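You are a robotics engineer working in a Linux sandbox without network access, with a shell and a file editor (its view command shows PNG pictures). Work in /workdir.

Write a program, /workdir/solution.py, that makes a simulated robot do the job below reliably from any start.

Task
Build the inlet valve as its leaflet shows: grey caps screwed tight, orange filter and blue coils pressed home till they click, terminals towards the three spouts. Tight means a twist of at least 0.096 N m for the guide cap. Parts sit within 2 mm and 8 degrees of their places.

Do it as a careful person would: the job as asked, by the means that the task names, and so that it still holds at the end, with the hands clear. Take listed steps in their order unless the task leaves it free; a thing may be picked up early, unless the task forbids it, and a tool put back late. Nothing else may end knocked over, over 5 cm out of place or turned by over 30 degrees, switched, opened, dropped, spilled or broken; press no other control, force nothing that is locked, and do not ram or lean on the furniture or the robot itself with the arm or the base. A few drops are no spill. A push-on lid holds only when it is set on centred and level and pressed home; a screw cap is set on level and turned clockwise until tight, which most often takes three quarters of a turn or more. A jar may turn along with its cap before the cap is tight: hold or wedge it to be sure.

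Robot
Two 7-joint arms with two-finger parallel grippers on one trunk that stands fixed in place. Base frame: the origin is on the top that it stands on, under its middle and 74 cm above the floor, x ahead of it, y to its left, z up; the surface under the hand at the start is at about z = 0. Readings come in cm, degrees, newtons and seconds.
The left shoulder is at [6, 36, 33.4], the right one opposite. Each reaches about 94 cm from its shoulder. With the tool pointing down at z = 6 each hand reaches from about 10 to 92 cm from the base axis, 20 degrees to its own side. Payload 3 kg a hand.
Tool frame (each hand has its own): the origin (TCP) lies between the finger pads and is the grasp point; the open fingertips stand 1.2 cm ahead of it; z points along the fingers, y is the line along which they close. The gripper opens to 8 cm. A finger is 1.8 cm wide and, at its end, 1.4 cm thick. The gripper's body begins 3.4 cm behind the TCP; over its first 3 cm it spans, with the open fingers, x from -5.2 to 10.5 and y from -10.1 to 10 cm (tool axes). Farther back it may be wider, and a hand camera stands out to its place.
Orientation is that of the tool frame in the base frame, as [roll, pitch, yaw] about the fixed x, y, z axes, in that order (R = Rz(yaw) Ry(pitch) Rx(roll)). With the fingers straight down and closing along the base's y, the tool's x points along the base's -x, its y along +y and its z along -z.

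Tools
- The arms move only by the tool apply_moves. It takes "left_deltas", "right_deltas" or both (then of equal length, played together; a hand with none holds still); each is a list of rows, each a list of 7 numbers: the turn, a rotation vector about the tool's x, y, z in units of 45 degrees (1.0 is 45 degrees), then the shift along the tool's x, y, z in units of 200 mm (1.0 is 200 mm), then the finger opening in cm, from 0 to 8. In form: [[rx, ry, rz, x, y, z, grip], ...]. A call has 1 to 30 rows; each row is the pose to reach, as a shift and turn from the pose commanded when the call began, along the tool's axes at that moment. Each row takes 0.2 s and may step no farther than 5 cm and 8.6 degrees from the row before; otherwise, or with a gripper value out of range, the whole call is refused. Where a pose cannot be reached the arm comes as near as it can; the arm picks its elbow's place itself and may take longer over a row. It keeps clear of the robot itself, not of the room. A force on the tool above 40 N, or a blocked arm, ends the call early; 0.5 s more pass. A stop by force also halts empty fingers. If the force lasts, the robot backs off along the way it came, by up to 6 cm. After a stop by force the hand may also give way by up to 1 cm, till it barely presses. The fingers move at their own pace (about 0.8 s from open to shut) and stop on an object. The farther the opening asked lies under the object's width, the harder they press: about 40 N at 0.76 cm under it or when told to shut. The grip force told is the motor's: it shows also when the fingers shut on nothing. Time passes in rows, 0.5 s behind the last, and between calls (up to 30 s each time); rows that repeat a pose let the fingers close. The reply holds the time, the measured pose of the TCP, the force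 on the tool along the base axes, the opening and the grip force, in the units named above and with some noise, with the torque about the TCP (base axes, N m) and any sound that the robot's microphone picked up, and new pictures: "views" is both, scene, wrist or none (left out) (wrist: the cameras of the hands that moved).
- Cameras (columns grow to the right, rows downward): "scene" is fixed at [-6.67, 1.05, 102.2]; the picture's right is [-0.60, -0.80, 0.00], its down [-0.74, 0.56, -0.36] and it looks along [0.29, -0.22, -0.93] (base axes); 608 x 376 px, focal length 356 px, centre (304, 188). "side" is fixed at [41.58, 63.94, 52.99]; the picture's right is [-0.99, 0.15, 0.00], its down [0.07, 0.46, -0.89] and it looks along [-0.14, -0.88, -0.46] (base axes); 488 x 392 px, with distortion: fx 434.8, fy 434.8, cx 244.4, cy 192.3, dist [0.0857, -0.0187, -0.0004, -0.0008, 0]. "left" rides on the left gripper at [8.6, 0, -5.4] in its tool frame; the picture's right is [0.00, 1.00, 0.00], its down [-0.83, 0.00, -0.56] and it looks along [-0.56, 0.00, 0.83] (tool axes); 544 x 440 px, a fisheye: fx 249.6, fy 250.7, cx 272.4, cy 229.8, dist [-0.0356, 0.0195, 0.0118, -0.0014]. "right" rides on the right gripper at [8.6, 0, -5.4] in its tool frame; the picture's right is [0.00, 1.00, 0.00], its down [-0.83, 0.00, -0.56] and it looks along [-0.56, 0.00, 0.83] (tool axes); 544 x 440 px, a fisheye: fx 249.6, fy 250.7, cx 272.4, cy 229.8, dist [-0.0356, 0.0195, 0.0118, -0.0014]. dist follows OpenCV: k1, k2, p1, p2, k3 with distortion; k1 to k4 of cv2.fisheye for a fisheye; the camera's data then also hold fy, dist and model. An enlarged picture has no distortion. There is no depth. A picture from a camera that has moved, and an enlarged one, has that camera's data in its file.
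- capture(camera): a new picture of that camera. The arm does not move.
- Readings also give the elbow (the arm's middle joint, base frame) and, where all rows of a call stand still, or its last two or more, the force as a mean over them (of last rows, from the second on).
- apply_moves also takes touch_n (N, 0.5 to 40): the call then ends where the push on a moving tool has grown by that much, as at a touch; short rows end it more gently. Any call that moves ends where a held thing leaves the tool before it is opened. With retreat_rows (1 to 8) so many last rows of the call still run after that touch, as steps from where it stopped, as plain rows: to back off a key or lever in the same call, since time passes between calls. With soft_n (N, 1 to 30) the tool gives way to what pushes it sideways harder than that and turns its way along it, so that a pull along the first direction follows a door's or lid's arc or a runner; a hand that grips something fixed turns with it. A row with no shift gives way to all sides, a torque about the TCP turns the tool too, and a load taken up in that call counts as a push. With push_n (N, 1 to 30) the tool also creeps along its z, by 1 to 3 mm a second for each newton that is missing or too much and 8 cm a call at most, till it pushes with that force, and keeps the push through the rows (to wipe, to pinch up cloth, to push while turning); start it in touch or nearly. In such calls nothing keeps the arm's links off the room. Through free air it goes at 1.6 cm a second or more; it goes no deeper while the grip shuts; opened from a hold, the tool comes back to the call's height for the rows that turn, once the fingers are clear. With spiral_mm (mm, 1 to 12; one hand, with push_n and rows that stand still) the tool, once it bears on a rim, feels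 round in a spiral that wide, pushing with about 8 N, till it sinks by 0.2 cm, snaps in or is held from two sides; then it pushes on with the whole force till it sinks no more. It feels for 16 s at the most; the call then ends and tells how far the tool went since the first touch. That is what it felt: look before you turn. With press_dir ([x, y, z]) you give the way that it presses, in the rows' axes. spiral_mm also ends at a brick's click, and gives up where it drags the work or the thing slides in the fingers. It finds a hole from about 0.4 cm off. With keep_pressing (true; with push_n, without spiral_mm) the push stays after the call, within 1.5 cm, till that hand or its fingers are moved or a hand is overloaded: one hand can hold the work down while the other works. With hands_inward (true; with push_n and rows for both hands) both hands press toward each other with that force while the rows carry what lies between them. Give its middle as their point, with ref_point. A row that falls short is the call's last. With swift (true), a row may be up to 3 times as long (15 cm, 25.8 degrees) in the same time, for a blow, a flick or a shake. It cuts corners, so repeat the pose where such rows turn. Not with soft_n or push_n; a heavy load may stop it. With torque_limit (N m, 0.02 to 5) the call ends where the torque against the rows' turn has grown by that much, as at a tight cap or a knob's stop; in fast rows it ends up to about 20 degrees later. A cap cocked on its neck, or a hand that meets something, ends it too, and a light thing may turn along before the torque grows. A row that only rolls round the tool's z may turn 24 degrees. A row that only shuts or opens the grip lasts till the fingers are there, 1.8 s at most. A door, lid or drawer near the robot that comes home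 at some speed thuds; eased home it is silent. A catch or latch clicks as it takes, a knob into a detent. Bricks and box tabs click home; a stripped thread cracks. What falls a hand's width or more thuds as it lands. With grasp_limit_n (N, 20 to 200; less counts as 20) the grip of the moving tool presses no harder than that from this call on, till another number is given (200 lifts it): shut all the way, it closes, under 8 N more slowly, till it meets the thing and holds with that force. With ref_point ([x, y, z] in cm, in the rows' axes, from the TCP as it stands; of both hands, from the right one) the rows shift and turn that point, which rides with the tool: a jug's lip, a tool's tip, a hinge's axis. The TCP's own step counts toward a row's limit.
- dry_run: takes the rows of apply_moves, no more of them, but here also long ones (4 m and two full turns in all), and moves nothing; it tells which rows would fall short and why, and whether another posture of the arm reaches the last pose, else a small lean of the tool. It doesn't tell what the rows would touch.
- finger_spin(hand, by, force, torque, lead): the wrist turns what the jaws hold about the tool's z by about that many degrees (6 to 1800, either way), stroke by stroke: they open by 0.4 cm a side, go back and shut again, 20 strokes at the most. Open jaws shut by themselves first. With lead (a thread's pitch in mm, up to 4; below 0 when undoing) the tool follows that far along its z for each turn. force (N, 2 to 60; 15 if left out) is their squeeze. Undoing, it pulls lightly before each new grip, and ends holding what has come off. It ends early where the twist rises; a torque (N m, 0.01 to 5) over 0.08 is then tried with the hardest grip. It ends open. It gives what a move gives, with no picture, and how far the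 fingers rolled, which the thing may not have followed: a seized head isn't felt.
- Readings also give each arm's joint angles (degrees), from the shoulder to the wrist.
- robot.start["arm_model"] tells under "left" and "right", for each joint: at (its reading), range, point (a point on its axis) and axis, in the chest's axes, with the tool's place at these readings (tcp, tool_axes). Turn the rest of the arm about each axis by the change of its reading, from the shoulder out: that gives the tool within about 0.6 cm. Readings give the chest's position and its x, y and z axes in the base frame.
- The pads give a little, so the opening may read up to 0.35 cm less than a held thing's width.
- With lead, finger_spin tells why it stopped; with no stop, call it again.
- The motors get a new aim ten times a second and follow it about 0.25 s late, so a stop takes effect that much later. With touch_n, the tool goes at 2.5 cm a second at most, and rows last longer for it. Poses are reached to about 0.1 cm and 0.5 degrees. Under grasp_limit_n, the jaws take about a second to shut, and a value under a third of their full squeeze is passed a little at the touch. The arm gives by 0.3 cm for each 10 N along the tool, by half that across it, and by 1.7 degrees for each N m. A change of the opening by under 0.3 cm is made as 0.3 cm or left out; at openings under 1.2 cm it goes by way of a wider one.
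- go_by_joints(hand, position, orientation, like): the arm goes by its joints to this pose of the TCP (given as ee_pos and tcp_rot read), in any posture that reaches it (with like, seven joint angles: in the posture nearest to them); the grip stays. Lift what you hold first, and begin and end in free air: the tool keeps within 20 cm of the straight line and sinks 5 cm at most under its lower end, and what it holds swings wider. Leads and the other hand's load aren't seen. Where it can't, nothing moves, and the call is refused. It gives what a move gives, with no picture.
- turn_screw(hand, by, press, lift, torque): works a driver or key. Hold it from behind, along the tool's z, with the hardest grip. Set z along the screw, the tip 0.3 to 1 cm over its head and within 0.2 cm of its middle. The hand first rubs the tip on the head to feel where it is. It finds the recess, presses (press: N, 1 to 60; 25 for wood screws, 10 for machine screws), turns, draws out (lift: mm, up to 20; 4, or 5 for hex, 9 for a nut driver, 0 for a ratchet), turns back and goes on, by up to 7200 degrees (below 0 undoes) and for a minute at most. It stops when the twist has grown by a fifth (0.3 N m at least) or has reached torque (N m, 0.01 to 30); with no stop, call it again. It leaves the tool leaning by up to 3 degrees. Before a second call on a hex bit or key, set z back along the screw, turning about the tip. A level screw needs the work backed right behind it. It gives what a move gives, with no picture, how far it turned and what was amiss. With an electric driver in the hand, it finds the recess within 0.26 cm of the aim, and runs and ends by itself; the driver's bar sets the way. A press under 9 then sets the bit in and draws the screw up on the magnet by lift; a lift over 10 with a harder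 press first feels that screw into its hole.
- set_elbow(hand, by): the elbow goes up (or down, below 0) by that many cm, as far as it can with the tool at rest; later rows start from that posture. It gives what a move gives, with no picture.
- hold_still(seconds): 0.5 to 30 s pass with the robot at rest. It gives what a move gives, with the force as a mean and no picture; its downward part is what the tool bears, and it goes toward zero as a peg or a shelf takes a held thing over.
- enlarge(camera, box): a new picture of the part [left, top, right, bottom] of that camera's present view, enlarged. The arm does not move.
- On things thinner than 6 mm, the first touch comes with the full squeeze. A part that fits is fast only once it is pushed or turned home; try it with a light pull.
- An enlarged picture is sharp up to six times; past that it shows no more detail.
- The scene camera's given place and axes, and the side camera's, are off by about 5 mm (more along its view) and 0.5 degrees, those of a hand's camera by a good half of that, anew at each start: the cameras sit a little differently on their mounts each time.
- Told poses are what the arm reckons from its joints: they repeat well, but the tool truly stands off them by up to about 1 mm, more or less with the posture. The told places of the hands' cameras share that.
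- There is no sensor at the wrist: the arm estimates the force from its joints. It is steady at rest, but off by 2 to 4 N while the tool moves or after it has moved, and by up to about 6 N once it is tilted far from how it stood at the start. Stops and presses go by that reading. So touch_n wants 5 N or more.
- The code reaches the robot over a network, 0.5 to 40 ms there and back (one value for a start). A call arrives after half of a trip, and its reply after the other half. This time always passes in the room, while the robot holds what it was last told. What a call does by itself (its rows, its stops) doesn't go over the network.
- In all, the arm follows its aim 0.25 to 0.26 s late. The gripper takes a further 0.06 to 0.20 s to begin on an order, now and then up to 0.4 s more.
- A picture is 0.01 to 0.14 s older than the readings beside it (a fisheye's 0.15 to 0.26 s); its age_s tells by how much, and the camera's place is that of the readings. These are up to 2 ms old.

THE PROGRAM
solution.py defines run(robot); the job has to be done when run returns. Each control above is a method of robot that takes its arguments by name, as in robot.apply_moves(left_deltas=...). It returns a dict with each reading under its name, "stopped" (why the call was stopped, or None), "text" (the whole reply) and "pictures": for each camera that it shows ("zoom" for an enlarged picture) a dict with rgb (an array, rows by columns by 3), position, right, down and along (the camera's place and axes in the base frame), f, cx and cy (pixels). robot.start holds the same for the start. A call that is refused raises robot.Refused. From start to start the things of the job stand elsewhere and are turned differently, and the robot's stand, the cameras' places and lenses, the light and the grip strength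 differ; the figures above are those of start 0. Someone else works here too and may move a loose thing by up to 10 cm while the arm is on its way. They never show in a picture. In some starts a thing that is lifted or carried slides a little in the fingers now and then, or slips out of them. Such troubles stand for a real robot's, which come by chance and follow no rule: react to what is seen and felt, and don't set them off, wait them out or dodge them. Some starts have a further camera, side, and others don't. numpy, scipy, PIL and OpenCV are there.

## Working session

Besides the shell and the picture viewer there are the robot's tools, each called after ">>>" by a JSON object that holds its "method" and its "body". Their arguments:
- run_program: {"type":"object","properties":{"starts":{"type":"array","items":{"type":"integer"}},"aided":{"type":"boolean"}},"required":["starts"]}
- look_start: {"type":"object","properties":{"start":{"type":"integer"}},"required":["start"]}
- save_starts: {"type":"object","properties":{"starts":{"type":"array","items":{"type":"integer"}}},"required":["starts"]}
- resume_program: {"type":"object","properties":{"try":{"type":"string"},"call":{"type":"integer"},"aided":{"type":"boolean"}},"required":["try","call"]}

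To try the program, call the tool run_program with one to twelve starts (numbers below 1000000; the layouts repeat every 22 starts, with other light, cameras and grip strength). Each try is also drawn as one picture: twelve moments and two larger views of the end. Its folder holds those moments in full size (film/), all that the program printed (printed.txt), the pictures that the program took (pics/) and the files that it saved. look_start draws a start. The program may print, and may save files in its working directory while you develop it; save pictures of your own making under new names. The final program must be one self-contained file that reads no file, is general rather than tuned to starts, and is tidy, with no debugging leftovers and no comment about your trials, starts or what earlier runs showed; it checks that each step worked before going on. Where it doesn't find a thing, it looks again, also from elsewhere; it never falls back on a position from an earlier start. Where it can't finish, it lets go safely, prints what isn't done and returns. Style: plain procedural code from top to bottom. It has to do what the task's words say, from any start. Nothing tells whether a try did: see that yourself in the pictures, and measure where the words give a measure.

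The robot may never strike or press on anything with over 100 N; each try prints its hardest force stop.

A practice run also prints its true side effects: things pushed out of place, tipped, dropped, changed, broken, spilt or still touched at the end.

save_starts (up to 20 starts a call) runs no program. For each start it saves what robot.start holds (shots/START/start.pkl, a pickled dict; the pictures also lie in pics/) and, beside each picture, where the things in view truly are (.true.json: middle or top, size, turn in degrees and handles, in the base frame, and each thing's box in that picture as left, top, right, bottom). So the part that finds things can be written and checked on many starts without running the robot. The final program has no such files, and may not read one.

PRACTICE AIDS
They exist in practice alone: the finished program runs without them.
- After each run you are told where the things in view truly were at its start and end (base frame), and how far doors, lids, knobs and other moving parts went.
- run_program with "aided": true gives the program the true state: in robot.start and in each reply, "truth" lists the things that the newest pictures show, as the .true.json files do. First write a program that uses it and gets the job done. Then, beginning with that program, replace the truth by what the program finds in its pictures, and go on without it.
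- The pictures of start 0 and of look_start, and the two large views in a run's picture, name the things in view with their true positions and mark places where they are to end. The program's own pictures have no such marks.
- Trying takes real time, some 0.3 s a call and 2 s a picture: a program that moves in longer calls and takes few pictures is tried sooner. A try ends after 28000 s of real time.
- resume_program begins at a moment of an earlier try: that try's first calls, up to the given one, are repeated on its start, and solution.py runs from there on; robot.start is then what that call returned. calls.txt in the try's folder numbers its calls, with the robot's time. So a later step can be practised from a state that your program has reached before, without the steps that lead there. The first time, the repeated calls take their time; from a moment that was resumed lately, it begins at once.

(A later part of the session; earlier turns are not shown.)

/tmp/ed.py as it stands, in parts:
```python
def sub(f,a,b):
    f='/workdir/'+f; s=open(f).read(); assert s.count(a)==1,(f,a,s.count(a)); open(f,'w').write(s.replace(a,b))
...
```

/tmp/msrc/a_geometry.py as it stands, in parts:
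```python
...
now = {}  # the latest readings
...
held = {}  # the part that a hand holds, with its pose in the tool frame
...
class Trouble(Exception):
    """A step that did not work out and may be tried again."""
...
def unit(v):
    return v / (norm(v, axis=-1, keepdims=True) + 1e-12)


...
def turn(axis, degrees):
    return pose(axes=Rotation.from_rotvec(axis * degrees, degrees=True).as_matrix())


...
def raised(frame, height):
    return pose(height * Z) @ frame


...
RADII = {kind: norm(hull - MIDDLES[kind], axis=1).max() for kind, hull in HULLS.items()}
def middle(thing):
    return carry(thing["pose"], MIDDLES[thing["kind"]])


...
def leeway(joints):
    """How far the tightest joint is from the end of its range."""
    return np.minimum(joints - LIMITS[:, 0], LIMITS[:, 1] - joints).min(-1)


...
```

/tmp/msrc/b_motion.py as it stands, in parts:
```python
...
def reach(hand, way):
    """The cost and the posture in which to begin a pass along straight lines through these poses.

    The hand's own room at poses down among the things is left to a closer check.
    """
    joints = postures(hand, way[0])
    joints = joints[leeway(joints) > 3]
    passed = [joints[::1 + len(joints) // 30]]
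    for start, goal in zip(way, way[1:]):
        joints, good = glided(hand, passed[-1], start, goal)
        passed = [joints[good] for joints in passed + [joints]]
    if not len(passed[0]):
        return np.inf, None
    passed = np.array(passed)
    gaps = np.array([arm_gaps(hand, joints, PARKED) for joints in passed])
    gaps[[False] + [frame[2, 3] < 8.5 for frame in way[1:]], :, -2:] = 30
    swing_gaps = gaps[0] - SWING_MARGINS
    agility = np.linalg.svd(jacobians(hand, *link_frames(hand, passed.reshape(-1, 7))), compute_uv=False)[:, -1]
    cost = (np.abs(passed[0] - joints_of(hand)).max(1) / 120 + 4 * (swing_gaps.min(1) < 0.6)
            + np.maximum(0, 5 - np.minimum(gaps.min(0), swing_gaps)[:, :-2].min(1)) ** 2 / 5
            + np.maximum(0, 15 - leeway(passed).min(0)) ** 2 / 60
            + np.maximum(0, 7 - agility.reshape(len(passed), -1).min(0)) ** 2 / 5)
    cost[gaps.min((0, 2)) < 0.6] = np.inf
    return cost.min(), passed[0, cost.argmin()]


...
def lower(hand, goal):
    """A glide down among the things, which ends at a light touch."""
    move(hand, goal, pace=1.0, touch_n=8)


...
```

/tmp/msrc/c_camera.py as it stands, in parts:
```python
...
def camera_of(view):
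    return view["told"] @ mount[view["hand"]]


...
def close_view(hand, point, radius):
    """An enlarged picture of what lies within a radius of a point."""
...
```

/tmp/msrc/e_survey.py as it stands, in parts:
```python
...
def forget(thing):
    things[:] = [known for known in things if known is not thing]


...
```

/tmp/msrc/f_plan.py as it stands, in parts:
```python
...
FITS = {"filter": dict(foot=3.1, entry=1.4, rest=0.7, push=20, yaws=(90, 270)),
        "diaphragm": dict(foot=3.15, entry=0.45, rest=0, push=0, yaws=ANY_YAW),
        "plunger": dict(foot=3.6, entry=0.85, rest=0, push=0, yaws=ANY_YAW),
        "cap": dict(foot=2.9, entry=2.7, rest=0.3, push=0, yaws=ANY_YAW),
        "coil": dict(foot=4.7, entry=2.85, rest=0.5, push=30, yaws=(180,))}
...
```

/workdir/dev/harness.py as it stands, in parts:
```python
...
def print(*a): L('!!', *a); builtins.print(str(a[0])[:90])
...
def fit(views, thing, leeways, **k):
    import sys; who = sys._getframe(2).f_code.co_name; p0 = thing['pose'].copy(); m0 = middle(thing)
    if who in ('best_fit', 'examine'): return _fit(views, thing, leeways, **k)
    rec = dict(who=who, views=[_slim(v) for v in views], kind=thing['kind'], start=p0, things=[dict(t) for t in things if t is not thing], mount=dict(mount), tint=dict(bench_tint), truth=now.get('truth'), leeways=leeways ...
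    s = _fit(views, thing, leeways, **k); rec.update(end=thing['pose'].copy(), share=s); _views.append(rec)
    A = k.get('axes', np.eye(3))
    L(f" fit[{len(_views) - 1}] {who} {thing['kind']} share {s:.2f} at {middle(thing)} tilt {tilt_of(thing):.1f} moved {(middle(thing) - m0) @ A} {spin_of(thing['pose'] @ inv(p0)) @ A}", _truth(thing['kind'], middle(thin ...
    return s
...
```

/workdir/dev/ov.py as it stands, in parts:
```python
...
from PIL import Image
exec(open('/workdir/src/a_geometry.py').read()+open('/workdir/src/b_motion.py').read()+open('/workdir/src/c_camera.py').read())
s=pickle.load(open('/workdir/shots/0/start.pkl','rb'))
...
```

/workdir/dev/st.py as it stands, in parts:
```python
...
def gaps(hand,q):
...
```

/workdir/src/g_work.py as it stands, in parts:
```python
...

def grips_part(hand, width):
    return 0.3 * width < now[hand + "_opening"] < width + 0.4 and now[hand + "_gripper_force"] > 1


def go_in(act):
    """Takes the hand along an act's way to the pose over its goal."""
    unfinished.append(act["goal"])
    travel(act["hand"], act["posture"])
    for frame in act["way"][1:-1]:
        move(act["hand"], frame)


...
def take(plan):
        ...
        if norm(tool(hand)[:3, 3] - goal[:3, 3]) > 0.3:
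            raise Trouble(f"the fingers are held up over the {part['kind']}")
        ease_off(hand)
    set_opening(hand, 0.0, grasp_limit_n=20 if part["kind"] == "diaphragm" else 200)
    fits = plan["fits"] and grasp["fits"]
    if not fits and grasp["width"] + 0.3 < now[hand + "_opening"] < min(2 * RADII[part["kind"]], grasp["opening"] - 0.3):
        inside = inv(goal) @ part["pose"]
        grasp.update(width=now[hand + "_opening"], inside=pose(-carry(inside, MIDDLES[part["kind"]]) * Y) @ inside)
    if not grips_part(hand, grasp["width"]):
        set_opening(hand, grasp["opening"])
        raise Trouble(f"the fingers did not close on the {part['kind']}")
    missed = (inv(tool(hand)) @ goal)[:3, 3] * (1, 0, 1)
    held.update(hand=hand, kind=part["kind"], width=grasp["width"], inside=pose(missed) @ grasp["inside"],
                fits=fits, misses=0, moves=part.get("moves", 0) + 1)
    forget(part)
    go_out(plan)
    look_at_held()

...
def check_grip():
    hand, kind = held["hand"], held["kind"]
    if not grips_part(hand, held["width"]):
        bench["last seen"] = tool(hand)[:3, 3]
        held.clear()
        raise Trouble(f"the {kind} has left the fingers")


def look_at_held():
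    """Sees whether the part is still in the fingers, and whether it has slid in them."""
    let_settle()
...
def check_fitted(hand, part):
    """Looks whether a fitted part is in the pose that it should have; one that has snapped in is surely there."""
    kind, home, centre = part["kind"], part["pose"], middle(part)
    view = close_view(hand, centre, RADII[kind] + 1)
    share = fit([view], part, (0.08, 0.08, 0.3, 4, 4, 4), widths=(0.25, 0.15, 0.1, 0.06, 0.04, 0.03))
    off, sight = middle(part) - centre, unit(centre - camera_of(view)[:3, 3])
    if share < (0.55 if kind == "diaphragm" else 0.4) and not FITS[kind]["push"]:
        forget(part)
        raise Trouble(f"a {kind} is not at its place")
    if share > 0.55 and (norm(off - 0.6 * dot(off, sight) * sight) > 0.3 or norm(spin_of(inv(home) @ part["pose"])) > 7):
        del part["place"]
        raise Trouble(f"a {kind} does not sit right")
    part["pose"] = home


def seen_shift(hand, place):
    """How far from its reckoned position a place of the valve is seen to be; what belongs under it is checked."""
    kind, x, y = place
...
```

```bash
cd /workdir; cat src/f_plan.py
```

```text
# ---------------------------------------------------------------- where the parts belong

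# For each kind, in the leaflet's order: the height of its foot when it is home, how far above that it begins
# to enter and how far above it it comes to rest, the push in N that snaps it in, and how it may be turned.
ANY_YAW = range(0, 360, 15)
FITS = {"filter": dict(foot=3.1, entry=1.4, rest=0.7, push=20, yaws=(90, 270)),
        "diaphragm": dict(foot=3.15, entry=0.45, rest=0, push=0, yaws=ANY_YAW),
        "plunger": dict(foot=3.6, entry=0.85, rest=0, push=0, yaws=ANY_YAW),
        "cap": dict(foot=2.9, entry=2.7, rest=0.3, push=0, yaws=ANY_YAW),
        "coil": dict(foot=4.7, entry=2.85, rest=0.5, push=30, yaws=(180,))}
PLACES = [("filter", INLET, 0.0)] + [(kind, 0.0, y) for kind in list(FITS)[1:] for y in sorted(SEATS, key=abs)]


def home_of(place, yaw=None):
    kind, x, y = place
    yaw = FITS[kind]["yaws"][0] if yaw is None else yaw
    return all_of("valve")[0]["pose"] @ pose((x, y, FITS[kind]["foot"])) @ turn(Z, yaw)


def part_at(place):
    return next((thing for thing in things if thing.get("place") == place), None)


def loose(kind):
    return [thing for thing in all_of(kind) if "place" not in thing]


def next_place():
    return next((place for place in PLACES if not part_at(place)), None)


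def when_due(kind, planner, *arguments):
    """Makes a plan with the valve as it will stand when the turn of a kind of part has come."""
    count, due = len(things), list(FITS)[:list(FITS).index(kind) + 1]
    if kind != next_place()[0]:
        things.extend([dict(kind=place[0], pose=home_of(place)) for place in PLACES if place[0] in due and not part_at(place)])
    plan = planner(*arguments)
    del things[count:]
    return plan


# ---------------------------------------------------------------- choosing how to take a part and where to put it

# A hold: its place on the part, the line along which the fingers close (None for any), the width between
# them, how far it lies ahead of the TCP, how far it extends to the sides, how far askew the fingers may
# come, and a handicap. With a handicap under 1 the part can be fitted. The cap's last hold pinches the
# edge of its skirt as it lies; the coil's last one is on the ends of its terminals.
HOLDS = {"filter": [((0, 0, 2.45), Y, 0.4, 0.5, 0.5, 45, 0), ((0, 0, 2.45), X, 1.5, 0.5, 0, 0, 0.9),
                    ((0, 0, 1.4), None, 2.4, 0.5, 0, 0, 1)],
         "diaphragm": [((0, 0, 1.0), None, 1.2, 0.9, 0, 0, 0), ((0, 0, 0.15), None, 2.4, 0.6, 0, 0, 2)],
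         "plunger": [((0, 0, 2.1), None, 0.7, 0.5, 0.5, 45, 0)],
         "cap": [((0, 0, 3.25), None, 1.15, 0.5, 0.8, 45, 0), ((0, 0, 0.6), None, 3.58, 0.6, 0.3, 0, 2),
                 ((-1.5, 0, 0.6), Z, 1.2, 0.9, 0.5, 30, 2)],
         "coil": [((0, 0, 1.9), Y, 3.24, 0.6, 0.8, 45, 0), ((0.25, 0, 2.2), X, 3.3, 0.97, 0.8, 15, 3),
                  ((0.7, 0, 1.8), X, 4.2, 0.5, 0.6, 45, 5)]}
STEADY_TILT = {"filter": 22, "diaphragm": 54, "plunger": 8, "cap": 47, "coil": 25}  # from which it rights itself
LYING_TILT = {"filter": 79, "diaphragm": 121, "plunger": 90, "cap": 110.5, "coil": 90}
LYING_COST = 10  # of a part that has to be taken once more to stand it up
PICK_LEANS = (0, 10, -10, 20, -20, 30, -30, -40, -50)
STRETCHED = list(product((0, 10, 15, 20, 25, 30, 35, -20, -30, -40, -45, -50, -55),
                         ((0, 0), (1, 0), (-1, 0), (0, 10), (0, -10), (0, 20), (0, -20))))
EDGES = [(1, 0.65), (1, 0.3), (1, 0), (0.5, 0), (0, 0)]
FALLEN = list(product((*PICK_LEANS, 35), ((0, 0), (0, 0.65), (0, -0.65)), [(0, 0)], (False, True)))
FLAT = ("filter", "coil")
PUT_LEANS = range(-65, 40, 5)
STROKE = 90  # by how much the wrist turns a cap at a time
DRAG = 3  # how far a part is drawn out of a corner
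RELEASE = 0.6  # by how much the fingers open to let go
fitting_costs = {}  # for each place and hold, what it costs the building hand to get there


def lowest_point(frame, opening):
    return (hand_model(round(opening, 1))[1] @ frame[2, :3]).min() + frame[2, 3]


def turn_onto(first, second):
    """The least turn that takes one direction to another."""
    return turn(unit(np.cross(first, second)), angle_between(first, second))


def line_of(part, hold, yaw):
    """The line across a hold along which fingers close that have their camera about towards yaw."""
    across, axes, wanted = HOLDS[part["kind"]][hold][1], part["pose"][:3, :3], pointing_down(yaw)[:3, 1]
    if across is None and abs(axes[2, 2]) > 0.9:
        return wanted
    line = unit(np.cross(axes[:, 2], Z)) if across is None else axes @ across
    return line if dot(line, wanted) > 0 else -line


def grasp_of(part, hold, yaw, skew=0, lean=0, edge=(0, 0), side=(0, 0), shallow=False):
    """How the fingers would close on one of a part's holds, clear of the bench; None if they can't.

    Fingers that come askew or rolled turn the part into line as they close. With an edge they take the hold
    near its end and with the edge of the pads. With a side they open wide and draw it in, or come rolled.
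    A shallow grasp is with their very tips.
    """
    spot, _, width, depth, extent, _, handicap = HOLDS[part["kind"]][hold]
    line = line_of(part, hold, yaw)
    ahead = unit(np.cross(Z, line))
    centre = pose(carry(part["pose"], spot) + edge[0] * extent * ahead * (part["kind"] in FLAT or tilt_of(part) > 45))
    goal = centre @ pointing_down(heading(ahead) + skew, lean) @ turn(X, side[1]) @ pose((edge[1], 0, -depth))
    span = width + angle_between(line, goal[:3, 1]) / 22
    aside = side[0] * (6.9 - span) / 2
    back = np.clip(np.inf if shallow else (0.2 - lowest_point(goal, span + 1)) / -goal[2, 2], 0, 1.1 - depth)
    if lowest_point(goal @ pose(-back * Z), span + 1) < 0.1 or abs(line[2]) > 0.75:
        return None
    gripped = centre @ turn_onto(line, goal[:3, 1]) @ inv(centre) @ part["pose"]
    return dict(part=part, kind=part["kind"], hold=hold, manner=(yaw, skew, lean, edge, side, shallow), width=width,
                goal=goal @ pose((0, aside, -back)), inside=inv(goal @ pose(-back * Z)) @ gripped,
                askew=span, span=span + 2 * abs(aside), fits=handicap < 1 and lean == skew == 0 and tilt_of(part) <= 15,
                cost=handicap + abs(lean) / 20 + span - width + abs(skew) / 12 + norm(edge) * 2 + abs(aside)
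                + abs(side[1]) / 8 + 2 * shallow)


def is_clear(grasp):
    return grasp is not None and hand_gap(grasp["goal"], grasp["span"] + 0.6, []) > 0.1


def bearings(part, step, more_skew=0):
    """The holds of a part, with the yaws and skews from which the fingers may come."""
    for hold, (_, across, _, _, _, most_skew, _) in enumerate(HOLDS[part["kind"]]):
        yaw, most = heading(np.cross(Z, line_of(part, hold, 0))), max(most_skew, more_skew)
        if across is None and abs(part["pose"][2, 2]) > 0.9:
            yield from product([hold], range(0, 360, step), [0])
        else:
            yield from product([hold], (yaw, yaw + 180), range(-most, most + 1, step))


def grasps(part):
    """The plain ways to take a part."""
    fallen = tilt_of(part) > 15 and (part["kind"] != "cap" or part.get("propped"))
    manners = FALLEN if fallen else [(lean,) for lean in PICK_LEANS]
    return filter(is_clear, (grasp_of(part, *bearing, *manner) for bearing in bearings(part, 15) for manner in manners))


def stretched_grasps(part):
    """The ways to take a part that lies in a corner."""
    for bearing, (lean, side), shallow, sign in product(bearings(part, 5, 10), STRETCHED, (False, True), (1, -1)):
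        options = (grasp_of(part, *bearing, lean, (sign * a, sign * b), side, shallow) for a, b in EDGES[:len(EDGES) + min(sign, 0)])
        yield from takewhile(is_clear, options)


@lru_cache(maxsize=None)
def skin_of(kind):
    """Points all over a part's surface, and the normals there, which fan out along its edges."""
    grid = MIDDLES[kind] + np.stack(np.meshgrid(*[np.arange(-half, half, 0.1) for half in HALVES[kind] + 0.4], indexing="ij"), -1)
    gaps = distances(SHAPES[kind], grid).min(-1)
    shell = (gaps > 0.15) & (gaps < 0.28)
    normals = unit(np.stack(np.gradient(gaps), -1)[shell])
    return grid[shell] - gaps[shell, None] * normals, normals


def pinch(kind, inside):
    """Where the pads meet a part that lies so between them, and the angle of the wedge that it makes there."""
    points, normals = skin_of(kind)
    points = carry(inside, points)
    met = (np.abs(points[:, 0]) < 0.75) & (points[:, 2] < 1.13)
    if not met.any():
        return np.zeros((2, 3)), 180
    points, normals = points[met], normals[met] @ inside[:3, :3].T
    faces = [side * points[:, 1] > (side * points[:, 1]).max() - 0.03 for side in (1, -1)]
    squarest = [side * normals[face][(side * normals[face, 1]).argmax()] for side, face in zip((1, -1), faces)]
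    return np.array([points[face].mean(0) for face in faces]), angle_between(*squarest)


def rough_grasps(part):
    """The ways to pinch a part just as it lies, wherever it sticks out."""
    top = pose((*middle(part)[:2], top_of(part))) @ turn(Z, heading(part["pose"][:3, 2]))
    depths = [deep for deep in (0.5, 0.8, 1.3, 2) if deep < top[2, 3]]
    for yaw, lean, ahead, deep in product(range(0, 360, 15), (0, 14, -14, 28, -28), (0, 0.7, -0.7, 1.3, -1.3, 1.8, -1.8), depths):
        goal = top @ pointing_down(yaw, lean) @ pose((ahead, 0, deep - 1.2))
        goal = raised(goal, max(0, 0.15 - lowest_point(goal, 1)))
        ends, wedge = pinch(part["kind"], inv(goal) @ part["pose"])
        goal, width, slant = goal @ pose(ends.mean(0) * Y), np.ptp(ends[:, 1]), angle_between(ends[0] - ends[1], Y)
        for daring in (0, 3) if max(wedge, slant) < 35 else ():
            yield dict(part=part, kind=part["kind"], goal=goal, inside=inv(goal) @ part["pose"], width=width, askew=width,
                       span=width, daring=daring, cost=abs(lean) / 20 + abs(ahead) + slant / 8 + 3 * (ends[:, 2].max() + daring))


def add_bite(act):
    """The cost of a grasp that may squeeze the part out, or turn it away with the finger that meets it first."""
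    ends, wedge = pinch(act["kind"], act["inside"])
    wedge = max(wedge, pinch(act["kind"], inv(act["goal"]) @ act["part"]["pose"])[1])
    lopsided = act["span"] > act["askew"] and abs(carry(act["inside"], MIDDLES[act["kind"]])[0]) > 0.75
    return np.inf if abs(np.ptp(ends[:, 1]) - act["width"]) > 0.15 or wedge > 32 or lopsided else (wedge / 20) ** 2


def add_room(act):
    """Chooses how wide to open for a grasp, and tells the cost of a tight way in."""
    kind, goal, others = act["kind"], act["goal"], [thing for thing in things if thing is not act["part"]]
    gripped = dict(kind=kind, pose=goal @ act["inside"])
    if gap_between(*hand_model(round(act["width"] + 0.3, 1)), goal, gripped) < 0.05 or (act["span"] > act["width"] + 0.2 and any(
            gap_between(SHAPES[kind], HULLS[kind], gripped["pose"], thing) < 0 for thing in others)):
        return np.inf
    least = np.inf
    for slack in (0.8, 0.5, 0.3):
        opening = min(8.0, act["span"] + 2 * slack)
        own = [gap_between(*hand_model(round(opening, 1)), raised(goal, up), act["part"]) + 0.05 for up in (0, 0.8, 1.6)]
        gap, overhang = min(hand_gap(goal, opening, others, act.get("daring", 0)), own[0]), min(own[0], 0.4) - min(own)
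        cost = 8 * max(0, 0.6 - min(gap, slack)) + 25 * max(0, overhang) if gap > 0.1 else np.inf
        if cost < least:
            least, act["opening"] = cost, opening
        if gap > slack - 0.3 or gap < -0.6:
            break
    return least


def plan_fitting(hand, grip, place, obstacles):
    """The act that takes a part, held so, to its place."""
    def add_gap(act):
        gap = hand_gap(act["goal"], grip["width"] + RELEASE, obstacles)
        return 2 * max(0, 0.5 - gap) if gap > 0.05 else np.inf

    homes = [home_of(place, yaw) for yaw in FITS[place[0]]["yaws"]]
    return cheapest([dict(cost=0, hand=hand, home=home, goal=home @ inv(grip["inside"]), target=home[:3, 3],
                          after=[home @ turn(Z, -STROKE) @ inv(grip["inside"])] * (place[0] == "cap"))
                     for home in homes], add_gap, add_sighting)


def plan_direct(parts, place):
    """The best grasp of one of these parts with which the building hand can fit it at once."""
    def add_fitting(act):
        key = place, act["hold"], len(FITS[act["kind"]]["yaws"]) == 1 and act["inside"][0, 0] > 0
        if key not in fitting_costs:
            fitting = plan_fitting(act["hand"], act, place, all_of("valve"))
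            fitting_costs[key] = fitting["cost"] / 2 if fitting else np.inf
        return fitting_costs[key]

    return cheapest([dict(grasp, hand=usable[0]) for part in parts for grasp in grasps(part) if grasp["fits"]],
                    add_fitting, add_room, add_descent)


def put_downs(grip):
    """The best ways to stand a part up that is held so, or else to lay it down: cost and tool pose."""
    kind, choices = grip["kind"], []
    for lean in PUT_LEANS:
        frame = resting(kind, pose(axes=(pointing_down(0, lean) @ grip["inside"])[:3, :3]), (0, 0))
        tilt, goal = angle_between(frame[:3, 2], Z), frame @ inv(grip["inside"])
        drop = max(0, 0.15 - lowest_point(goal, grip["width"]))
        if tilt <= STEADY_TILT[kind] and not drop:
            choices.append((abs(lean) / 40 + tilt / 10, goal))
        elif tilt > STEADY_TILT[kind] and drop < 0.3:
            choices.append((abs(lean) / 40 + LYING_COST + abs(tilt - LYING_TILT[kind]) / 10 + 10 * drop, raised(goal, drop)))
    return sorted(choices, key=lambda choice: choice[0])[:4]


def plan_fetch(parts, standing=False, ways_to_take=grasps):
    """The best grasp, by either hand, with which to set one of these parts out anew, standing if that is asked."""
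    def add_put_down(act):
        cost = min((cost for cost, _ in put_downs(act)), default=np.inf)
        return cost if cost < LYING_COST else np.inf if standing else cost + LYING_COST * act["part"].get("moves", 0)

    return cheapest([dict(grasp, hand=hand, fits=False, cost=grasp["cost"] + (hand != usable[0]))
                     for part in parts for grasp in ways_to_take(part) for hand in usable],
                    add_bite, add_put_down, add_room, add_descent)


def plan_drag(parts):
    """The act that sets the shut fingertips on top of one of these parts and draws it out of its corner."""
    acts = []
    for part, away in product(parts, range(0, 360, 30)):
        kind, others = part["kind"], [thing for thing in things if thing is not part]
        hull, shift = carry(part["pose"], HULLS[kind]), DRAG * turn(Z, heading(part["pose"][:3, 2]) + away)[:3, 0]
        tops = hull[hull[:, 2] > top_of(part) - 0.1]
        if all(gap_between(SHAPES[kind], HULLS[kind], pose(share * shift + 0.4 * Z) @ part["pose"], thing) > 0
               for thing in others for share in (0.3, 0.6, 1)) and free_space(hull + shift, 1).min() > 0:
            top, rolling = tops[(tops @ shift).argmax()], (kind == "plunger") * abs(np.sin(np.radians(away)))
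            room = min(hand_gap(pose(top + shift) @ pointing_down(yaw), 4, others) for yaw in (0, 90))
            for yaw, behind in product(range(0, 360, 15), (0.9, 0.4, 0)):
                goal = pose(top + (0.5 - behind) * unit(shift)) @ pointing_down(yaw) @ pose(-1.2 * Z)
                acts += [dict(cost=6 * rolling - 2 * min(room, 1) - 2 * behind + (hand != usable[0]), hand=hand, part=part,
                              others=others, goal=goal, shift=shift, opening=0.0) for hand in usable]

    def add_gap(act):
        gap = min(hand_gap(pose(share * act["shift"]) @ act["goal"], 0, act["others"], 1) for share in (0, 0.5, 1))
        return 8 * max(0, 0.5 - gap) if gap > 0.1 else np.inf

    return cheapest(acts, add_gap, add_descent)


def free_spots():
    """Places on the bare bench, each with its cost, the roomiest near the valve first."""
    grid = map_grid(2)
    room = np.minimum(ndimage.distance_transform_edt(bench["bare"])[::2, ::2] + 4, free_space(grid + 4 * Z))
    for solids, frame in [(SHAPES["stand"], np.eye(4))] + [(SHAPES[thing["kind"]], thing["pose"]) for thing in things]:
        room = np.minimum(room, distances(solids, carry(inv(frame), grid + 0.5 * Z)).min(-1))
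    cost = np.maximum(0, 10 - room) ** 2 / 10 + norm(grid - middle(all_of("valve")[0]), axis=-1) / 15
    cost[(room < 3.5) | ~ndimage.binary_erosion(bench["bare"], iterations=2)[::2, ::2]] = np.inf
    while np.isfinite(cost.min()):
        best = np.unravel_index(cost.argmin(), cost.shape)
        yield cost[best], tuple(grid[best])
        cost[norm(grid - grid[best], axis=-1) < 3] = np.inf


@lru_cache(maxsize=None)
def ease_at(hand, spot):
    """What it costs a hand to come straight down to a spot of the bench."""
    act = cheapest([dict(cost=0, hand=hand, goal=pose(spot + 2 * Z) @ pointing_down(yaw)) for yaw in range(0, 360, 90)],
                   add_descent)
    return act["cost"] if act else np.inf


def settled(kind, frame):
    """The part as it will rest when it is let go in this pose and tips about its lowest point."""
    axis, hull = frame[:3, 2], carry(frame, HULLS[kind])
    pivot = pose(hull[hull[:, 2] < hull[:, 2].min() + 0.05].mean(0))
    attitude = turn_onto(axis, Z) @ pose(axes=frame[:3, :3])
    if angle_between(axis, Z) > STEADY_TILT[kind]:
        attitude = turn(Z, heading(axis)) @ turn(Y, LYING_TILT[kind])
    tipped = pivot @ turn_onto(axis, attitude[:3, 2]) @ inv(pivot) @ frame
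    return dict(kind=kind, pose=resting(kind, attitude, carry(tipped, MIDDLES[kind])))


def plan_put_down():
    """The act that sets the held part down where it can be taken well for its next step."""
    hand, kind, known = held["hand"], held["kind"], {}
    place = next(place for place in PLACES if place[0] == kind and not part_at(place))

    def add_ease(act):
        return min(ease_at(usable[0], act["spot"]), 20) / 2 + min(ease_at(hand, act["spot"]), 12) / 2

    def add_gap(act):
        gap = hand_gap(act["goal"], min(8, held["width"] + 2), things)
        return 2 * max(0, 1.5 - gap) if gap > 0.1 else np.inf

    def add_prospect(act):
        part = settled(kind, act["goal"] @ held["inside"])
        upright = tilt_of(part) < 1
        key = act["spot"], upright, not (upright and FITS[kind]["yaws"] is ANY_YAW) and act["yaw"]
        if key not in known:
            known[key] = when_due(kind, plan_direct, [part], place) if upright else when_due(kind, plan_fetch, [part], True)
        return known[key]["cost"] / 3 if known[key] else np.inf

    leans = put_downs(held)
    acts = [dict(cost=cost + more, hand=hand, goal=pose(spot) @ turn(Z, yaw) @ goal, spot=spot, yaw=yaw)
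            for cost, spot in islice(free_spots(), 80) for more, goal in leans for yaw in range(0, 360, 30)]
    return cheapest(acts, add_ease, add_gap, add_descent, add_prospect) or cheapest(acts, add_gap, add_descent)


def choose_builder():
    """Puts first the hand that gets at all of the valve most easily."""
    def hardest(hand):
        acts = [cheapest([dict(cost=0, hand=hand, target=home_of(place)[:3, 3],
                               goal=pose(home_of(place)[:3, 3] + 2.5 * Z) @ pointing_down(yaw))
                          for yaw in range(0, 360, 90)], add_sighting) for place in PLACES[:4]]
        return max(act["cost"] if act else np.inf for act in acts)

    costs = {hand: hardest(hand) for hand in usable}
    if not np.isfinite(list(costs.values())).any():
        raise Trouble("neither hand can work at the valve")
    usable.sort(key=costs.get)
```

```bash
cd /workdir; grep -n "!!" runs/043_start46/log.txt; sed -n '/#8[5-9] /,/#10[0-5] /p' runs/043_start46/log.txt | cut -c1-230 | head -60; grep -h -B2 -E "left the fingers|did not close" runs/0[34]*/log.txt | grep -o "op [0-9.-]* [0-9.-]*" | sort | uniq -c | sort -k3 -n | head -40
```

```text
104:!! the right hand was stopped in row 2 (right hand): the force on the tool passed its limit at 40 N (the readings are from after the stop); the commanded pose is now the measured one
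117:!! the cap has left the fingers
630:!! a coil is not where it was thought to be
807:!! The valve is built.
  #85 163s ap r n3 {'touch_n': 8} [ 14.16 -49.57   4.19] q[ 17  24 -24 168 136  -6  90] F[0.0, 1.2, 0.5] op 4.71 0.0
  #86 164s ap r n1 {'grasp_limit_n': 200} [ 14.17 -49.64   4.51] q[ 15  23 -23 168 136  -8  90] F[3.6, -2.1, 12.6] op 0.75 32.1
  #87 165s ap r n2 {'touch_n': 15} [ 14.13 -49.75   4.93] q[ 14  22 -23 168 135  -9  89] F[0.7, -1.0, 7.0] op 0.52 32.4 stopped in row 2 (right hand): the force on the tool passed its limit at 40 N (the readings are from after the
!! the right hand was stopped in row 2 (right hand): the force on the tool passed its limit at 40 N (the readings are from after the stop); the commanded pose is now the measured one
  #89 170s ap r n8 {'touch_n': 15} [ 14.1  -49.66  11.76] q[  4   1 -20 170 141 -26  73] F[-0.7, 0.8, -1.0] op 0.36 32.0
STEP #89
PUT cap at [41.  0.  0.] lean -0 tilt 90 cost 20.4 goal z 4.48 #89
  #90 193s go r dq 0  [ 38.05 -44.38  23.6 ] q[ 11 -18  -5 156 135 -26  83] F[-2.0, 0.2, 0.3] op 0.36 32.5
  #91 194s go r dq 2  [ 44.98 -37.54  35.24] q[ 14 -27   2 148 134 -25  85] F[-0.7, 1.4, -1.4] op 0.36 31.6
  #92 196s go r dq 0  [ 46.28 -29.47  48.99] q[ 19 -36   9 141 129 -25  92] F[-2.6, 0.4, -1.0] op 0.36 31.4
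  #93 REFUSED go_by_joints was refused: it found no way there; nothing moved [108.  17. -59. 140.  26.  34.  58.]
  #94 REFUSED go_by_joints was refused: it found no way there; nothing moved [ 63. -10. -25. 140.  77.   5.  75.]
  #95 198s go r dq 2  [ 53.29 -19.78  43.15] q[ 39 -23  -7 140 105 -10  82] F[-2.5, -2.0, -0.8] op 0.36 31.9
  #96 200s go r dq 3  [52.89 -7.47 33.11] q[ 60 -10 -22 140  78   5  74] F[-0.2, 0.5, 2.3] op 0.36 31.9
  #97 202s go r dq 3  [39.09 -0.96 13.97] q[105  16 -56 140  24  34  59] F[-1.2, 2.1, -0.5] op 0.36 31.8
  #98 205s ap r n8 {'touch_n': 8} [39.16 -0.96  6.51] q[ 92  27 -40 138  40  27  48] F[-0.7, 0.8, -0.5] op 0.36 32.0
!! the cap has left the fingers
  #101 211s ap r n6 {'touch_n': 15} [39.13 -0.83 11.97] q[102  19 -52 140  29  32  56] F[-0.1, 1.4, 0.0] op 0.36 32.1
      1 op 0.0 0.0
      1 op 0.0 0.1
      1 op 0.0 11.2
      1 op 0.0 18.2
      1 op 0.0 19.2
      1 op 0.0 21.1
      1 op 0.0 22.2
      1 op 0.0 22.6
      1 op 0.0 23.0
      1 op 0.0 24.4
      1 op 0.0 24.5
      1 op 0.0 26.1
      1 op 0.0 26.2
      1 op 0.0 26.4
      1 op 0.0 28.6
      1 op 0.0 28.7
      1 op 0.0 28.8
      1 op 0.0 28.9
      1 op 0.0 29.2
      1 op 0.0 29.4
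      1 op 0.0 29.6
      1 op 0.0 30.2
      1 op 0.0 30.6
      1 op 0.0 30.9
      1 op 0.0 31.0
      1 op 0.0 33.3
      1 op 0.0 34.1
      1 op 0.0 34.7
      2 op 0.0 28.3
      1 op 0.04 0.1
      1 op 0.1 0.0
      1 op 0.36 31.8
      1 op 0.36 32.0
      1 op 1.99 0.0
      1 op 2.78 0.1
      1 op 2.79 0.1
      3 op 2.81 0.0
      4 op 2.81 0.1
      1 op 2.82 0.1
      1 op 2.83 0.0
```

```bash
cd /workdir; grep -h "check_fitted plunger" runs/04[0-3]*/log.txt | awk '{for(i=1;i<=NF;i++){if($i=="share")s=$(i+1); if($i=="tilt" && !t)t=$(i+1)}; print s, t; t=""}' | python -c "
import sys, numpy as np
a=np.array([l.split() for l in sys.stdin],float); print(len(a)); print('share pct',np.percentile(a[:,0],[0,1,2,5,10,50])); print('tilt pct',np.percentile(a[:,1],[50,90,95,98,99,100])); print(a[(a[:,0]<0.6)|(a[:,1]>3)])"; grep -n -E "!!|check_fitted plunger|EXAM" runs/043_start50/log.txt | cut -c1-200; sed -n 80,140p dev/harness.py; cat dev/fl.py
```

```text
145
share pct [0.34   0.4732 0.63   0.674  0.71   0.8   ]
tilt pct [0.9   1.9   2.1   2.7   2.756 3.1  ]
[[0.35 0.7 ]
 [0.79 3.1 ]
 [0.34 2.4 ]]
123:!! a filter is not where it was thought to be
136:EXAM[1] filter n7 share 0.65 at [ 41.11 -16.69   1.4 ] tilt 0 True  8s
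363: fit[85] check_fitted plunger share 0.78 at [ 31.   -38.58   5.14] tilt 0.2 moved [ 0.03  0.01 -0.04] [ 0.06  0.09 -0.01] 
398: fit[91] check_fitted plunger share 0.84 at [ 30.97 -33.43   5.18] tilt 0.3 moved [ 0.04 -0.   -0.03] [0.06 0.19 0.01] 
428: fit[97] check_fitted plunger share 0.82 at [ 30.97 -43.8    5.19] tilt 1.3 moved [ 0.01 -0.01 -0.04] [-1.17  0.55  0.  ] 
482: fit[103] check_fitted plunger share 0.82 at [ 30.98 -38.59   5.29] tilt 1.8 moved [ 0.02 -0.02  0.09] [ 1.28 -1.41 -0.  ] 
493:!! the cap does not go in
499: fit[106] check_fitted plunger share 0.34 at [ 30.92 -38.57   5.25] tilt 2.4 moved [-0.03  0.    0.05] [ 1.29 -2.1  -0.  ] 
500:!! a plunger is not at its place
521:EXAM[2] plunger n1 share 0.56 at [ 31.08 -38.57   5.14] tilt 6 True  1s
531:EXAM[4] plunger n7 share 0.31 at [ 52.68 -42.23   1.28] tilt 43 True  6s
536:EXAM[5] plunger n7 share 0.52 at [ 52.79 -23.01   0.33] tilt 90 True  6s
548:EXAM[8] plunger n14 share 0.25 at [ 30.07 -14.95   2.98] tilt 24 True  11s
554:EXAM[9] plunger n14 share 0.31 at [ 25.24 -16.01   1.49] tilt 0 True  8s
558:EXAM[10] plunger n7 share 0.56 at [ 52.83 -24.13   0.32] tilt 90 True  4s
565:EXAM[12] plunger n1 share 0.27 at [ 33.48 -15.99   1.67] tilt 6 True  0s
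569:EXAM[13] plunger n1 share 0.27 at [ 29.26 -16.03   1.94] tilt 7 True  0s
575:EXAM[14] plunger n1 share 0.27 at [ 25.24 -16.     2.06] tilt 0 True  0s
584:EXAM[16] plunger n7 share 0.38 at [ 53.36 -46.45   0.34] tilt 90 True  5s
588:EXAM[17] plunger n7 share 0.42 at [ 53.26 -31.22   0.35] tilt 90 True  4s
594:EXAM[19] plunger n7 share 0.32 at [ 53.42 -57.43   0.32] tilt 90 True  4s
598:EXAM[20] plunger n7 share 0.48 at [ 53.57 -46.93   0.34] tilt 90 True  5s
603:EXAM[21] plunger n7 share 0.30 at [ 52.76 -56.54   1.45] tilt 38 True  5s
618:EXAM[24] plunger n7 share 0.09 at [49.69  4.25  0.32] tilt 90 True  4s
623:EXAM[25] plunger n7 share 0.15 at [28.52  4.96  0.32] tilt 90 True  4s
627:EXAM[26] plunger n7 share 0.27 at [24.84  1.95  0.32] tilt 90 True  6s
633:EXAM[28] plunger n7 share 0.21 at [55.17 11.91  0.32] tilt 90 True  8s
638:EXAM[29] plunger n7 share 0.14 at [33.37 10.41  0.33] tilt 90 True  5s
642:EXAM[30] plunger n7 share 0.28 at [29.27 10.13  0.33] tilt 90 True  5s
643:!! there is no way to take a plunger
652:EXAM[32] plunger n7 share 0.32 at [ 52.61 -42.41   1.36] tilt 43 True  5s
657:EXAM[33] plunger n7 share 0.48 at [ 52.86 -23.02   0.32] tilt 90 True  5s
666:EXAM[35] plunger n14 share 0.25 at [ 29.2  -16.02   2.18] tilt 6 True  11s
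671:EXAM[36] plunger n14 share 0.28 at [ 25.26 -16.04   1.52] tilt 0 True  7s
675:EXAM[37] plunger n7 share 0.51 at [ 52.84 -24.13   0.33] tilt 90 True  5s
686:EXAM[40] plunger n7 share 0.00 at [ 46.1  -41.55   1.6 ] tilt 0 True  5s
690:EXAM[41] plunger n1 share 0.30 at [ 33.5  -15.96   2.24] tilt 9 True  0s
694:EXAM[42] plunger n1 share 0.32 at [ 29.29 -15.95   2.21] tilt 9 True  1s
698:EXAM[43] plunger n1 share 0.71 at [ 31.05 -38.55   5.2 ] tilt 7 True  1s
726: fit[113] check_fitted plunger share 0.77 at [ 30.9  -38.6    5.24] tilt 0.7 moved [-0.01  0.01 -0.01] [-0.51  0.36 -0.01] 
750: fit[116] check_fitted plunger share 0.90 at [ 30.91 -38.63   5.18] tilt 1.9 moved [-0.04 -0.05 -0.03] [ 1.55 -1.17 -0.  ] 
837: fit[124] check_fitted plunger share 0.82 at [ 30.95 -33.39   5.26] tilt 1.8 moved [-0.01 -0.01  0.05] [ 1.82 -0.16 -0.  ] 
928: fit[132] check_fitted plunger share 0.82 at [ 30.94 -43.81   5.25] tilt 1.7 moved [-0.01 -0.04  0.05] [ 1.33 -1.21 -0.  ] 
1151:!! The valve is built.
_likely_matches = likely_matches
def likely_matches(kind, views):
    m = _likely_matches(kind, views)
    if 'BUILT' in bench:
        _exams.append(dict(kind=kind, scan=[_slim(v) for v in views], things=[dict(t) for t in things], mount=dict(mount), tint=dict(bench_tint), truth=now.get('truth')))
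        L(f"CAND[{len(_exams) - 1}] {kind} {len(m)}", *[f"{s:.2f}{carry(f, MIDDLES[kind])[:2].round(1)}" for s, f, v in m[:6]], [t['centre'] for t in now.get('truth') or [] if _KIND.get(t['name']) == kind and not any(norm(np.array(t['centre']) - middle(k)) < 0.9 for k in all_of(kind))])
    return m
_states = {}
_STATE = ('things', 'bench', 'mount', 'bench_tint', 'asked', 'held', 'usable', 'refused', 'fitting_costs', 'unfinished', 'given_up')
_next_step = next_step
def next_step(place):
    st = {k: globals()[k] for k in _STATE}; st['bench'] = {k: v for k, v in bench.items() if k not in ('views', 'distance', 'survey')}
    _states[_calls[0]] = pickle.dumps(st); L(f'STEP #{_calls[0]}'); _next_step(place)
import resource
_cpu = {}
def _timed(name):
    f = globals()[name]
    def g(*a, **k):
        t = time.process_time()
        try: return f(*a, **k)
        finally: _cpu[name] = _cpu.get(name, 0) + time.process_time() - t
    globals()[name] = g
for _n in ('take_stock', 'plan_put_down', 'plan_fetch', 'plan_direct', 'plan_fitting', 'route', 'fit', 'search', 'draw_map', 'command'): _timed(_n)
RESUME = None
_run = run
def _resume(r):
    global robot
    robot = r; folder, call = RESUME
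    states, lens = pickle.load(open(f'/workdir/runs/{folder}/states.pkl', 'rb'))
    for k, v in pickle.loads(states[call]).items(): globals()[k].extend(v) if isinstance(v, list) else globals()[k].update(v)
    lenses.update(lens); now.update(r.start, settled=False); _calls[0] = call; bench['views'] = []; bench['survey'] = pickle.load(open(f'/workdir/runs/{folder}/survey.pkl', 'rb')); pickle.dump(bench['survey'], open('survey.pkl', 'wb')); draw_map([])
    build(); clear_hands()
def run(r):
    try: _resume(r) if RESUME else _run(r)
    except Exception: L(traceback.format_exc()); builtins.print(traceback.format_exc()[-300:])
    pickle.dump((_states, lenses), open('states.pkl', 'wb')); pickle.dump(_views, open('fits.pkl', 'wb')); pickle.dump(_exams, open('exams.pkl', 'wb')); L(f"END {now['time_s']:.0f}s real {time.time() - _t0:.0f} cpu {time.process_time():.0f} rss {resource.getrusage(0).ru_maxrss >> 10}", {k: round(v) for k, v in _cpu.items()})
"""load fits of a run; S = namespace of the source"""
import pickle, glob, json, sys, os, numpy as np, cv2
from PIL import Image
S = {}
exec(compile(''.join(open(f).read() for f in sorted(glob.glob('/workdir/src/*.py'))), 'src', 'exec'), S)
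np.set_printoptions(precision=2, suppress=True, linewidth=200)
def load(run, start):
    d = f'/workdir/runs/{run}_start{start}/'
    recs = pickle.load(open(d + 'fits.pkl', 'rb'))
    metas = {f: json.load(open(f)) for f in sorted(glob.glob(d + 'pics/*.json')) if 'true' not in f}
    def pic(v):
        best = min(metas, key=lambda f: np.abs(np.array(metas[f]['position']) - v['position']).sum() + np.abs(np.array(metas[f]['along']) - v['along']).sum() * 10 + abs(metas[f]['f'] - v['f']) / 100 + abs(metas[f]['cx'] - v['cx']) / 100+ abs(metas[f]['cy'] - v['cy']) / 100)
        return dict(v, rgb=np.array(Image.open(best[:-5] + '.png').convert('RGB')), file=best)
    def get(i):
        r = dict(recs[i]); r['views'] = [pic(v) for v in r['views']]
        S['things'][:] = [dict(t) for t in r['things']]; S['mount'].update(r['mount']); S['bench_tint'].update(r['tint'])
        return r
    return recs, get
def draw(view, thing, colour=(0, 255, 0), img=None, scale=1):
    img = cv2.resize(view['rgb'], None, fx=scale, fy=scale) if img is None else img
    pts, _ = S['seen_edges'](view, thing)
    for u, v in S['pixels'](view, S['carry'](thing['pose'], pts)) * scale: cv2.circle(img, (int(round(u)), int(round(v))), 1, colour, -1)
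    return img
def sheet(imgs, name, cols=4, size=400):
    imgs = [cv2.resize(i, (size, size), interpolation=cv2.INTER_AREA) for i in imgs]
    while len(imgs) % cols: imgs.append(imgs[0] * 0)
    Image.fromarray(np.vstack([np.hstack(imgs[i:i + cols]) for i in range(0, len(imgs), cols)])).save('/workdir/v/' + name + '.png')
```

```bash
cd /workdir; rm -rf /tmp/src_043; cp -r src /tmp/src_043; cat > /tmp/e1.py <<'EOF'
exec(open('/workdir/dev/ed.py').read())
G='src/g_work.py'
sub(G,'''def grips_part(hand, width):
    return 0.3 * width < now[hand + "_opening"] < width + 0.4 and now[hand + "_gripper_force"] > 1
''','''def grips_part(hand, width, squarely=False):
    """Whether the fingers hold something; a part that has turned in them is held by a thinner place, not squarely."""
    least = 0.3 * width if squarely else 0.1
    return least < now[hand + "_opening"] < width + 0.4 and now[hand + "_gripper_force"] > 1
''')
sub(G,'''    if not grips_part(hand, grasp["width"]):
''','''    if not grips_part(hand, grasp["width"], squarely=True):
''')
sub(G,'''        raise Trouble(f"the {kind} has left the fingers")
''','''        raise Trouble(f"the {kind} has left the fingers")
    if held["fits"] and not grips_part(hand, held["width"], squarely=True):
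        held["fits"] = False
        raise Trouble(f"the {kind} has turned in the fingers")
''')
sub(G,'''    go_in(act)
    lower(hand, raised(goal, 2))
    look_at_held()
''','''    go_in(act)
    check_grip()
    if grips_part(hand, held["width"], squarely=True):
        lower(hand, raised(goal, 2))
        look_at_held()
''')
sub(G,'''    view = close_view(hand, centre, RADII[kind] + 1)
    share = fit([view], part, (0.08, 0.08, 0.3, 4, 4, 4), widths=(0.25, 0.15, 0.1, 0.06, 0.04, 0.03))
    off, sight = middle(part) - centre, unit(centre - camera_of(view)[:3, 3])
    if share < (0.55 if kind == "diaphragm" else 0.4) and not FITS[kind]["push"]:
        forget(part)
''','''    view = close_view(hand, centre, RADII[kind] + 1)

    def share_from(start):
        part["pose"] = start
        return fit([view], part, (0.08, 0.08, 0.3, 4, 4, 4), widths=(0.25, 0.15, 0.1, 0.06, 0.04, 0.03))

    share = share_from(home)
    off, sight = middle(part) - centre, unit(centre - camera_of(view)[:3, 3])
    if share < (0.55 if kind == "diaphragm" else 0.4) and not FITS[kind]["push"]:
        if kind == "plunger" and any(share_from(home @ turn(Z, yaw) @ turn(Y, 6)) > 0.55 for yaw in range(0, 360, 90)):
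            del part["place"]
            raise Trouble("a plunger leans")
        forget(part)
''')
sub('src/b_motion.py','''            + np.maximum(0, 15 - leeway(passed).min(0)) ** 2 / 60
''','''            + 4 * np.maximum(0, 2.5 - gaps[..., 4].min(0))
            + np.maximum(0, 15 - leeway(passed).min(0)) ** 2 / 60
''')
EOF
python /tmp/e1.py; ./mk.sh dev/harness.py; python dev/names.py | tail -2; cat mk.sh dev/mk2.sh; grep -h -E "grasp_limit_n" runs/043*/log.txt | grep -o "op [0-9.]*" | sort -k2 -n | uniq -c | head -8; nproc
```

```text
undefined set()
unused []
#!/bin/sh
cd /workdir; cat src/*.py "$@" > solution.py; python -m pyflakes solution.py 2>/dev/null | grep -v "redefinition" | head; python -c "import ast;ast.parse(open('/workdir/solution.py').read())"
#!/bin/bash
# run the mock on the given layouts, two at a time
cd /workdir; export OMP_NUM_THREADS=1 OPENBLAS_NUM_THREADS=1; mkdir -p /tmp/mock; rm -rf /tmp/msrc; cp -r src /tmp/msrc; export SRC=/tmp/msrc
printf '%s\n' "$@" | xargs -P2 -I{} sh -c 'timeout 500 python dev/mock.py {} > /tmp/mock/{}.txt 2>&1'
for n in "$@"; do cat /tmp/mock/$n.txt | tr '\n' ' ' | cut -c1-600; echo; done | grep .
      4 op 0.0
      1 op 0.29
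      4 op 0.31
      1 op 0.32
      1 op 0.5
      2 op 0.51
      7 op 0.52
      1 op 0.53
2
```

```bash
cd /workdir; time dev/mk2.sh 13 8
```

```text
 # 13 left: coiR22*(0,10,s5,((-0.5,0),(0,10),False))h7 Traceback (most recent call last):   File "/workdir/dev/mock.py", line 52, in <module>     now['time_s']=0; choose_builder(); print('\n#',n,usable[0],end=': '); build(); print('| legs',robot.legs,f'{time.process_time()-t0:.0f}s',sum(bool(part_at(p)) for p in PLACES),[(t['kind'],middle(t)[:2].round(1).tolist()) for t in loose(next_place()[0])] if next_place() else '',end='')                                                                           ~~~~~^^   File "src", line 2164, in build   File "src", line 2149, in worked   File "src", lin
 # 8 right: coiR12*(0,-40,s-30)h12 Traceback (most recent call last):   File "/workdir/dev/mock.py", line 52, in <module>     now['time_s']=0; choose_builder(); print('\n#',n,usable[0],end=': '); build(); print('| legs',robot.legs,f'{time.process_time()-t0:.0f}s',sum(bool(part_at(p)) for p in PLACES),[(t['kind'],middle(t)[:2].round(1).tolist()) for t in loose(next_place()[0])] if next_place() else '',end='')                                                                           ~~~~~^^   File "src", line 2164, in build   File "src", line 2149, in worked   File "src", line 2119, in next_step
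real	1m30.961s
user	1m55.334s
sys	0m0.442s
```

```bash
cd /workdir; tail -8 /tmp/mock/8.txt | cut -c1-200; cat dev/mock.py
```

```text
  File "src", line 2164, in build
  File "src", line 2149, in worked
  File "src", line 2119, in next_step
  File "/workdir/dev/mock.py", line 38, in take2
    t(p)
    ~^^^
  File "src", line 1825, in take
TypeError: fake.<locals>.<lambda>() got an unexpected keyword argument 'squarely'
"""kinematic mock with true perception: python dev/mock.py starts..."""
import sys,time,pickle,glob,os
G=globals()
exec(compile(''.join(open(f).read() for f in sorted(glob.glob(os.environ.get('SRC','/workdir/src')+'/*.py'))),'src','exec'),G)
np.set_printoptions(precision=1,suppress=True,linewidth=200)
ROWS=pickle.load(open('/workdir/dev/layouts.pkl','rb')); KINDS={'ragm':'diaphragm',' cap':'cap','coil':'coil','lter':'filter'}
RY={r[0]:r[4] for r in ROWS}
def prepare(n):
    n=int(n)
    a,b=pickle.load(open(f'/workdir/dev/stock{n}.pkl','rb')); things[:]=[dict(t,propped=t['kind']=='plunger') for t in a]; bench.clear(); bench.update(b); fitting_costs.clear(); ease_at.cache_clear()
    for h in HANDS: refused[h].clear(); unfinished.clear()
YAW0={'diaphragm':0,'cap':0,'coil':270,'filter':0}
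def clipped(h,q,g):
    for _ in range(12):
        q,e=follow(h,q,g)
        if leeway(q)>=0: break
        q=np.clip(q,*LIMITS.T); e=norm(tool_at(h,q)[:3,3]-g[:3,3])
    return q,e
class R:
    class Refused(Exception): pass
    def put(s,hand,q):
        T=tool_at(hand,q); return {hand+'_joint angles':list(q),hand+'_ee_pos':T[:3,3],hand+'_tcp_rot':Rotation.from_matrix(T[:3,:3]).as_euler('xyz',degrees=True),'stopped':None,hand+'_force':[0,0,0],hand+'_opening':2,'text':''}
    def apply_moves(s,**k):
        for h in HANDS:
            if h+'_deltas' in k:
                T=tool(h); q=joints_of(h)[None]; assert len(k[h+'_deltas'])<=30
                for r in k[h+'_deltas']: q,e=clipped(h,q,T@pose(np.array(r[3:6])*20)@turn(np.array(r[:3]),45))
                if e>.1 or leeway(q)<0: print('[SHORT]',e,q,end='')
                return s.put(h,q[0])
    def go_by_joints(s,hand,position,orientation,like): s.legs+=1; return s.put(hand,np.array(like))
    def hold_still(s,**k): return {'text':''}
def fake():
    G.update(snapped=lambda:True,look_at=lambda h,p:None,grips_part=lambda h,w:True,look_at_held=lambda:1,seen_shift=lambda h,p:np.eye(4),tighten=lambda h,c:c.update(tight=True),check_fitted=lambda h,p:True,look_for=lambda k:sys.exit(print('LOST',k)))
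    t=take; pp=plan_put_down
    def take2(p):
        lean=np.degrees(np.arcsin(-p['goal'][2,0]))
        if not(p['fits'] and p['cost']<6): print(f"{p['kind'][:3]}{p['hand'][0].upper()}{p['cost']:.0f}"+('' if p['fits'] else f"*({p['hold']},{lean:.0f}"+(f",s{p['manner'][1]}" if p['manner'][1] else '')+(f",{p['manner'][3:]}".replace(' ','') if p['manner'][3:]!=((0,0),(0,0),False) else '')+')')+('' if p['way'][-2][2,3]>13 else f"h{p['way'][-2][2,3]:.0f}")+'E'*(len(p['way'])>2)+(f"o{p['opening']-p['width']:.1f}" if p['opening']-p['width']<1.5 else ''),end=' ',flush=True)
        t(p)
    def pp2():
        a=pp()
        if a: print(f">t{angle_between((a['goal']@held['inside'])[:3,2],Z):.0f}",end=' ')
        return a
    G.update(take=take2,plan_put_down=pp2,press_home=lambda h,g,k:glide(h,g) or 1,MOST_TROUBLES=2,MOST_STEPS=60)
def start(n):
    prepare(n); G['robot']=R(); robot.legs=0; held.clear(); usable[:]=HANDS
    for h in HANDS: now.update(robot.put(h,PARKED)); asked[h]=8
    draw_map([])
if __name__=='__main__':
    fake()
    for n in sys.argv[1:]:
        start(n); t0=time.process_time()
        now['time_s']=0; choose_builder(); print('\n#',n,usable[0],end=': '); build(); print('| legs',robot.legs,f'{time.process_time()-t0:.0f}s',sum(bool(part_at(p)) for p in PLACES),[(t['kind'],middle(t)[:2].round(1).tolist()) for t in loose(next_place()[0])] if next_place() else '',end='')
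```

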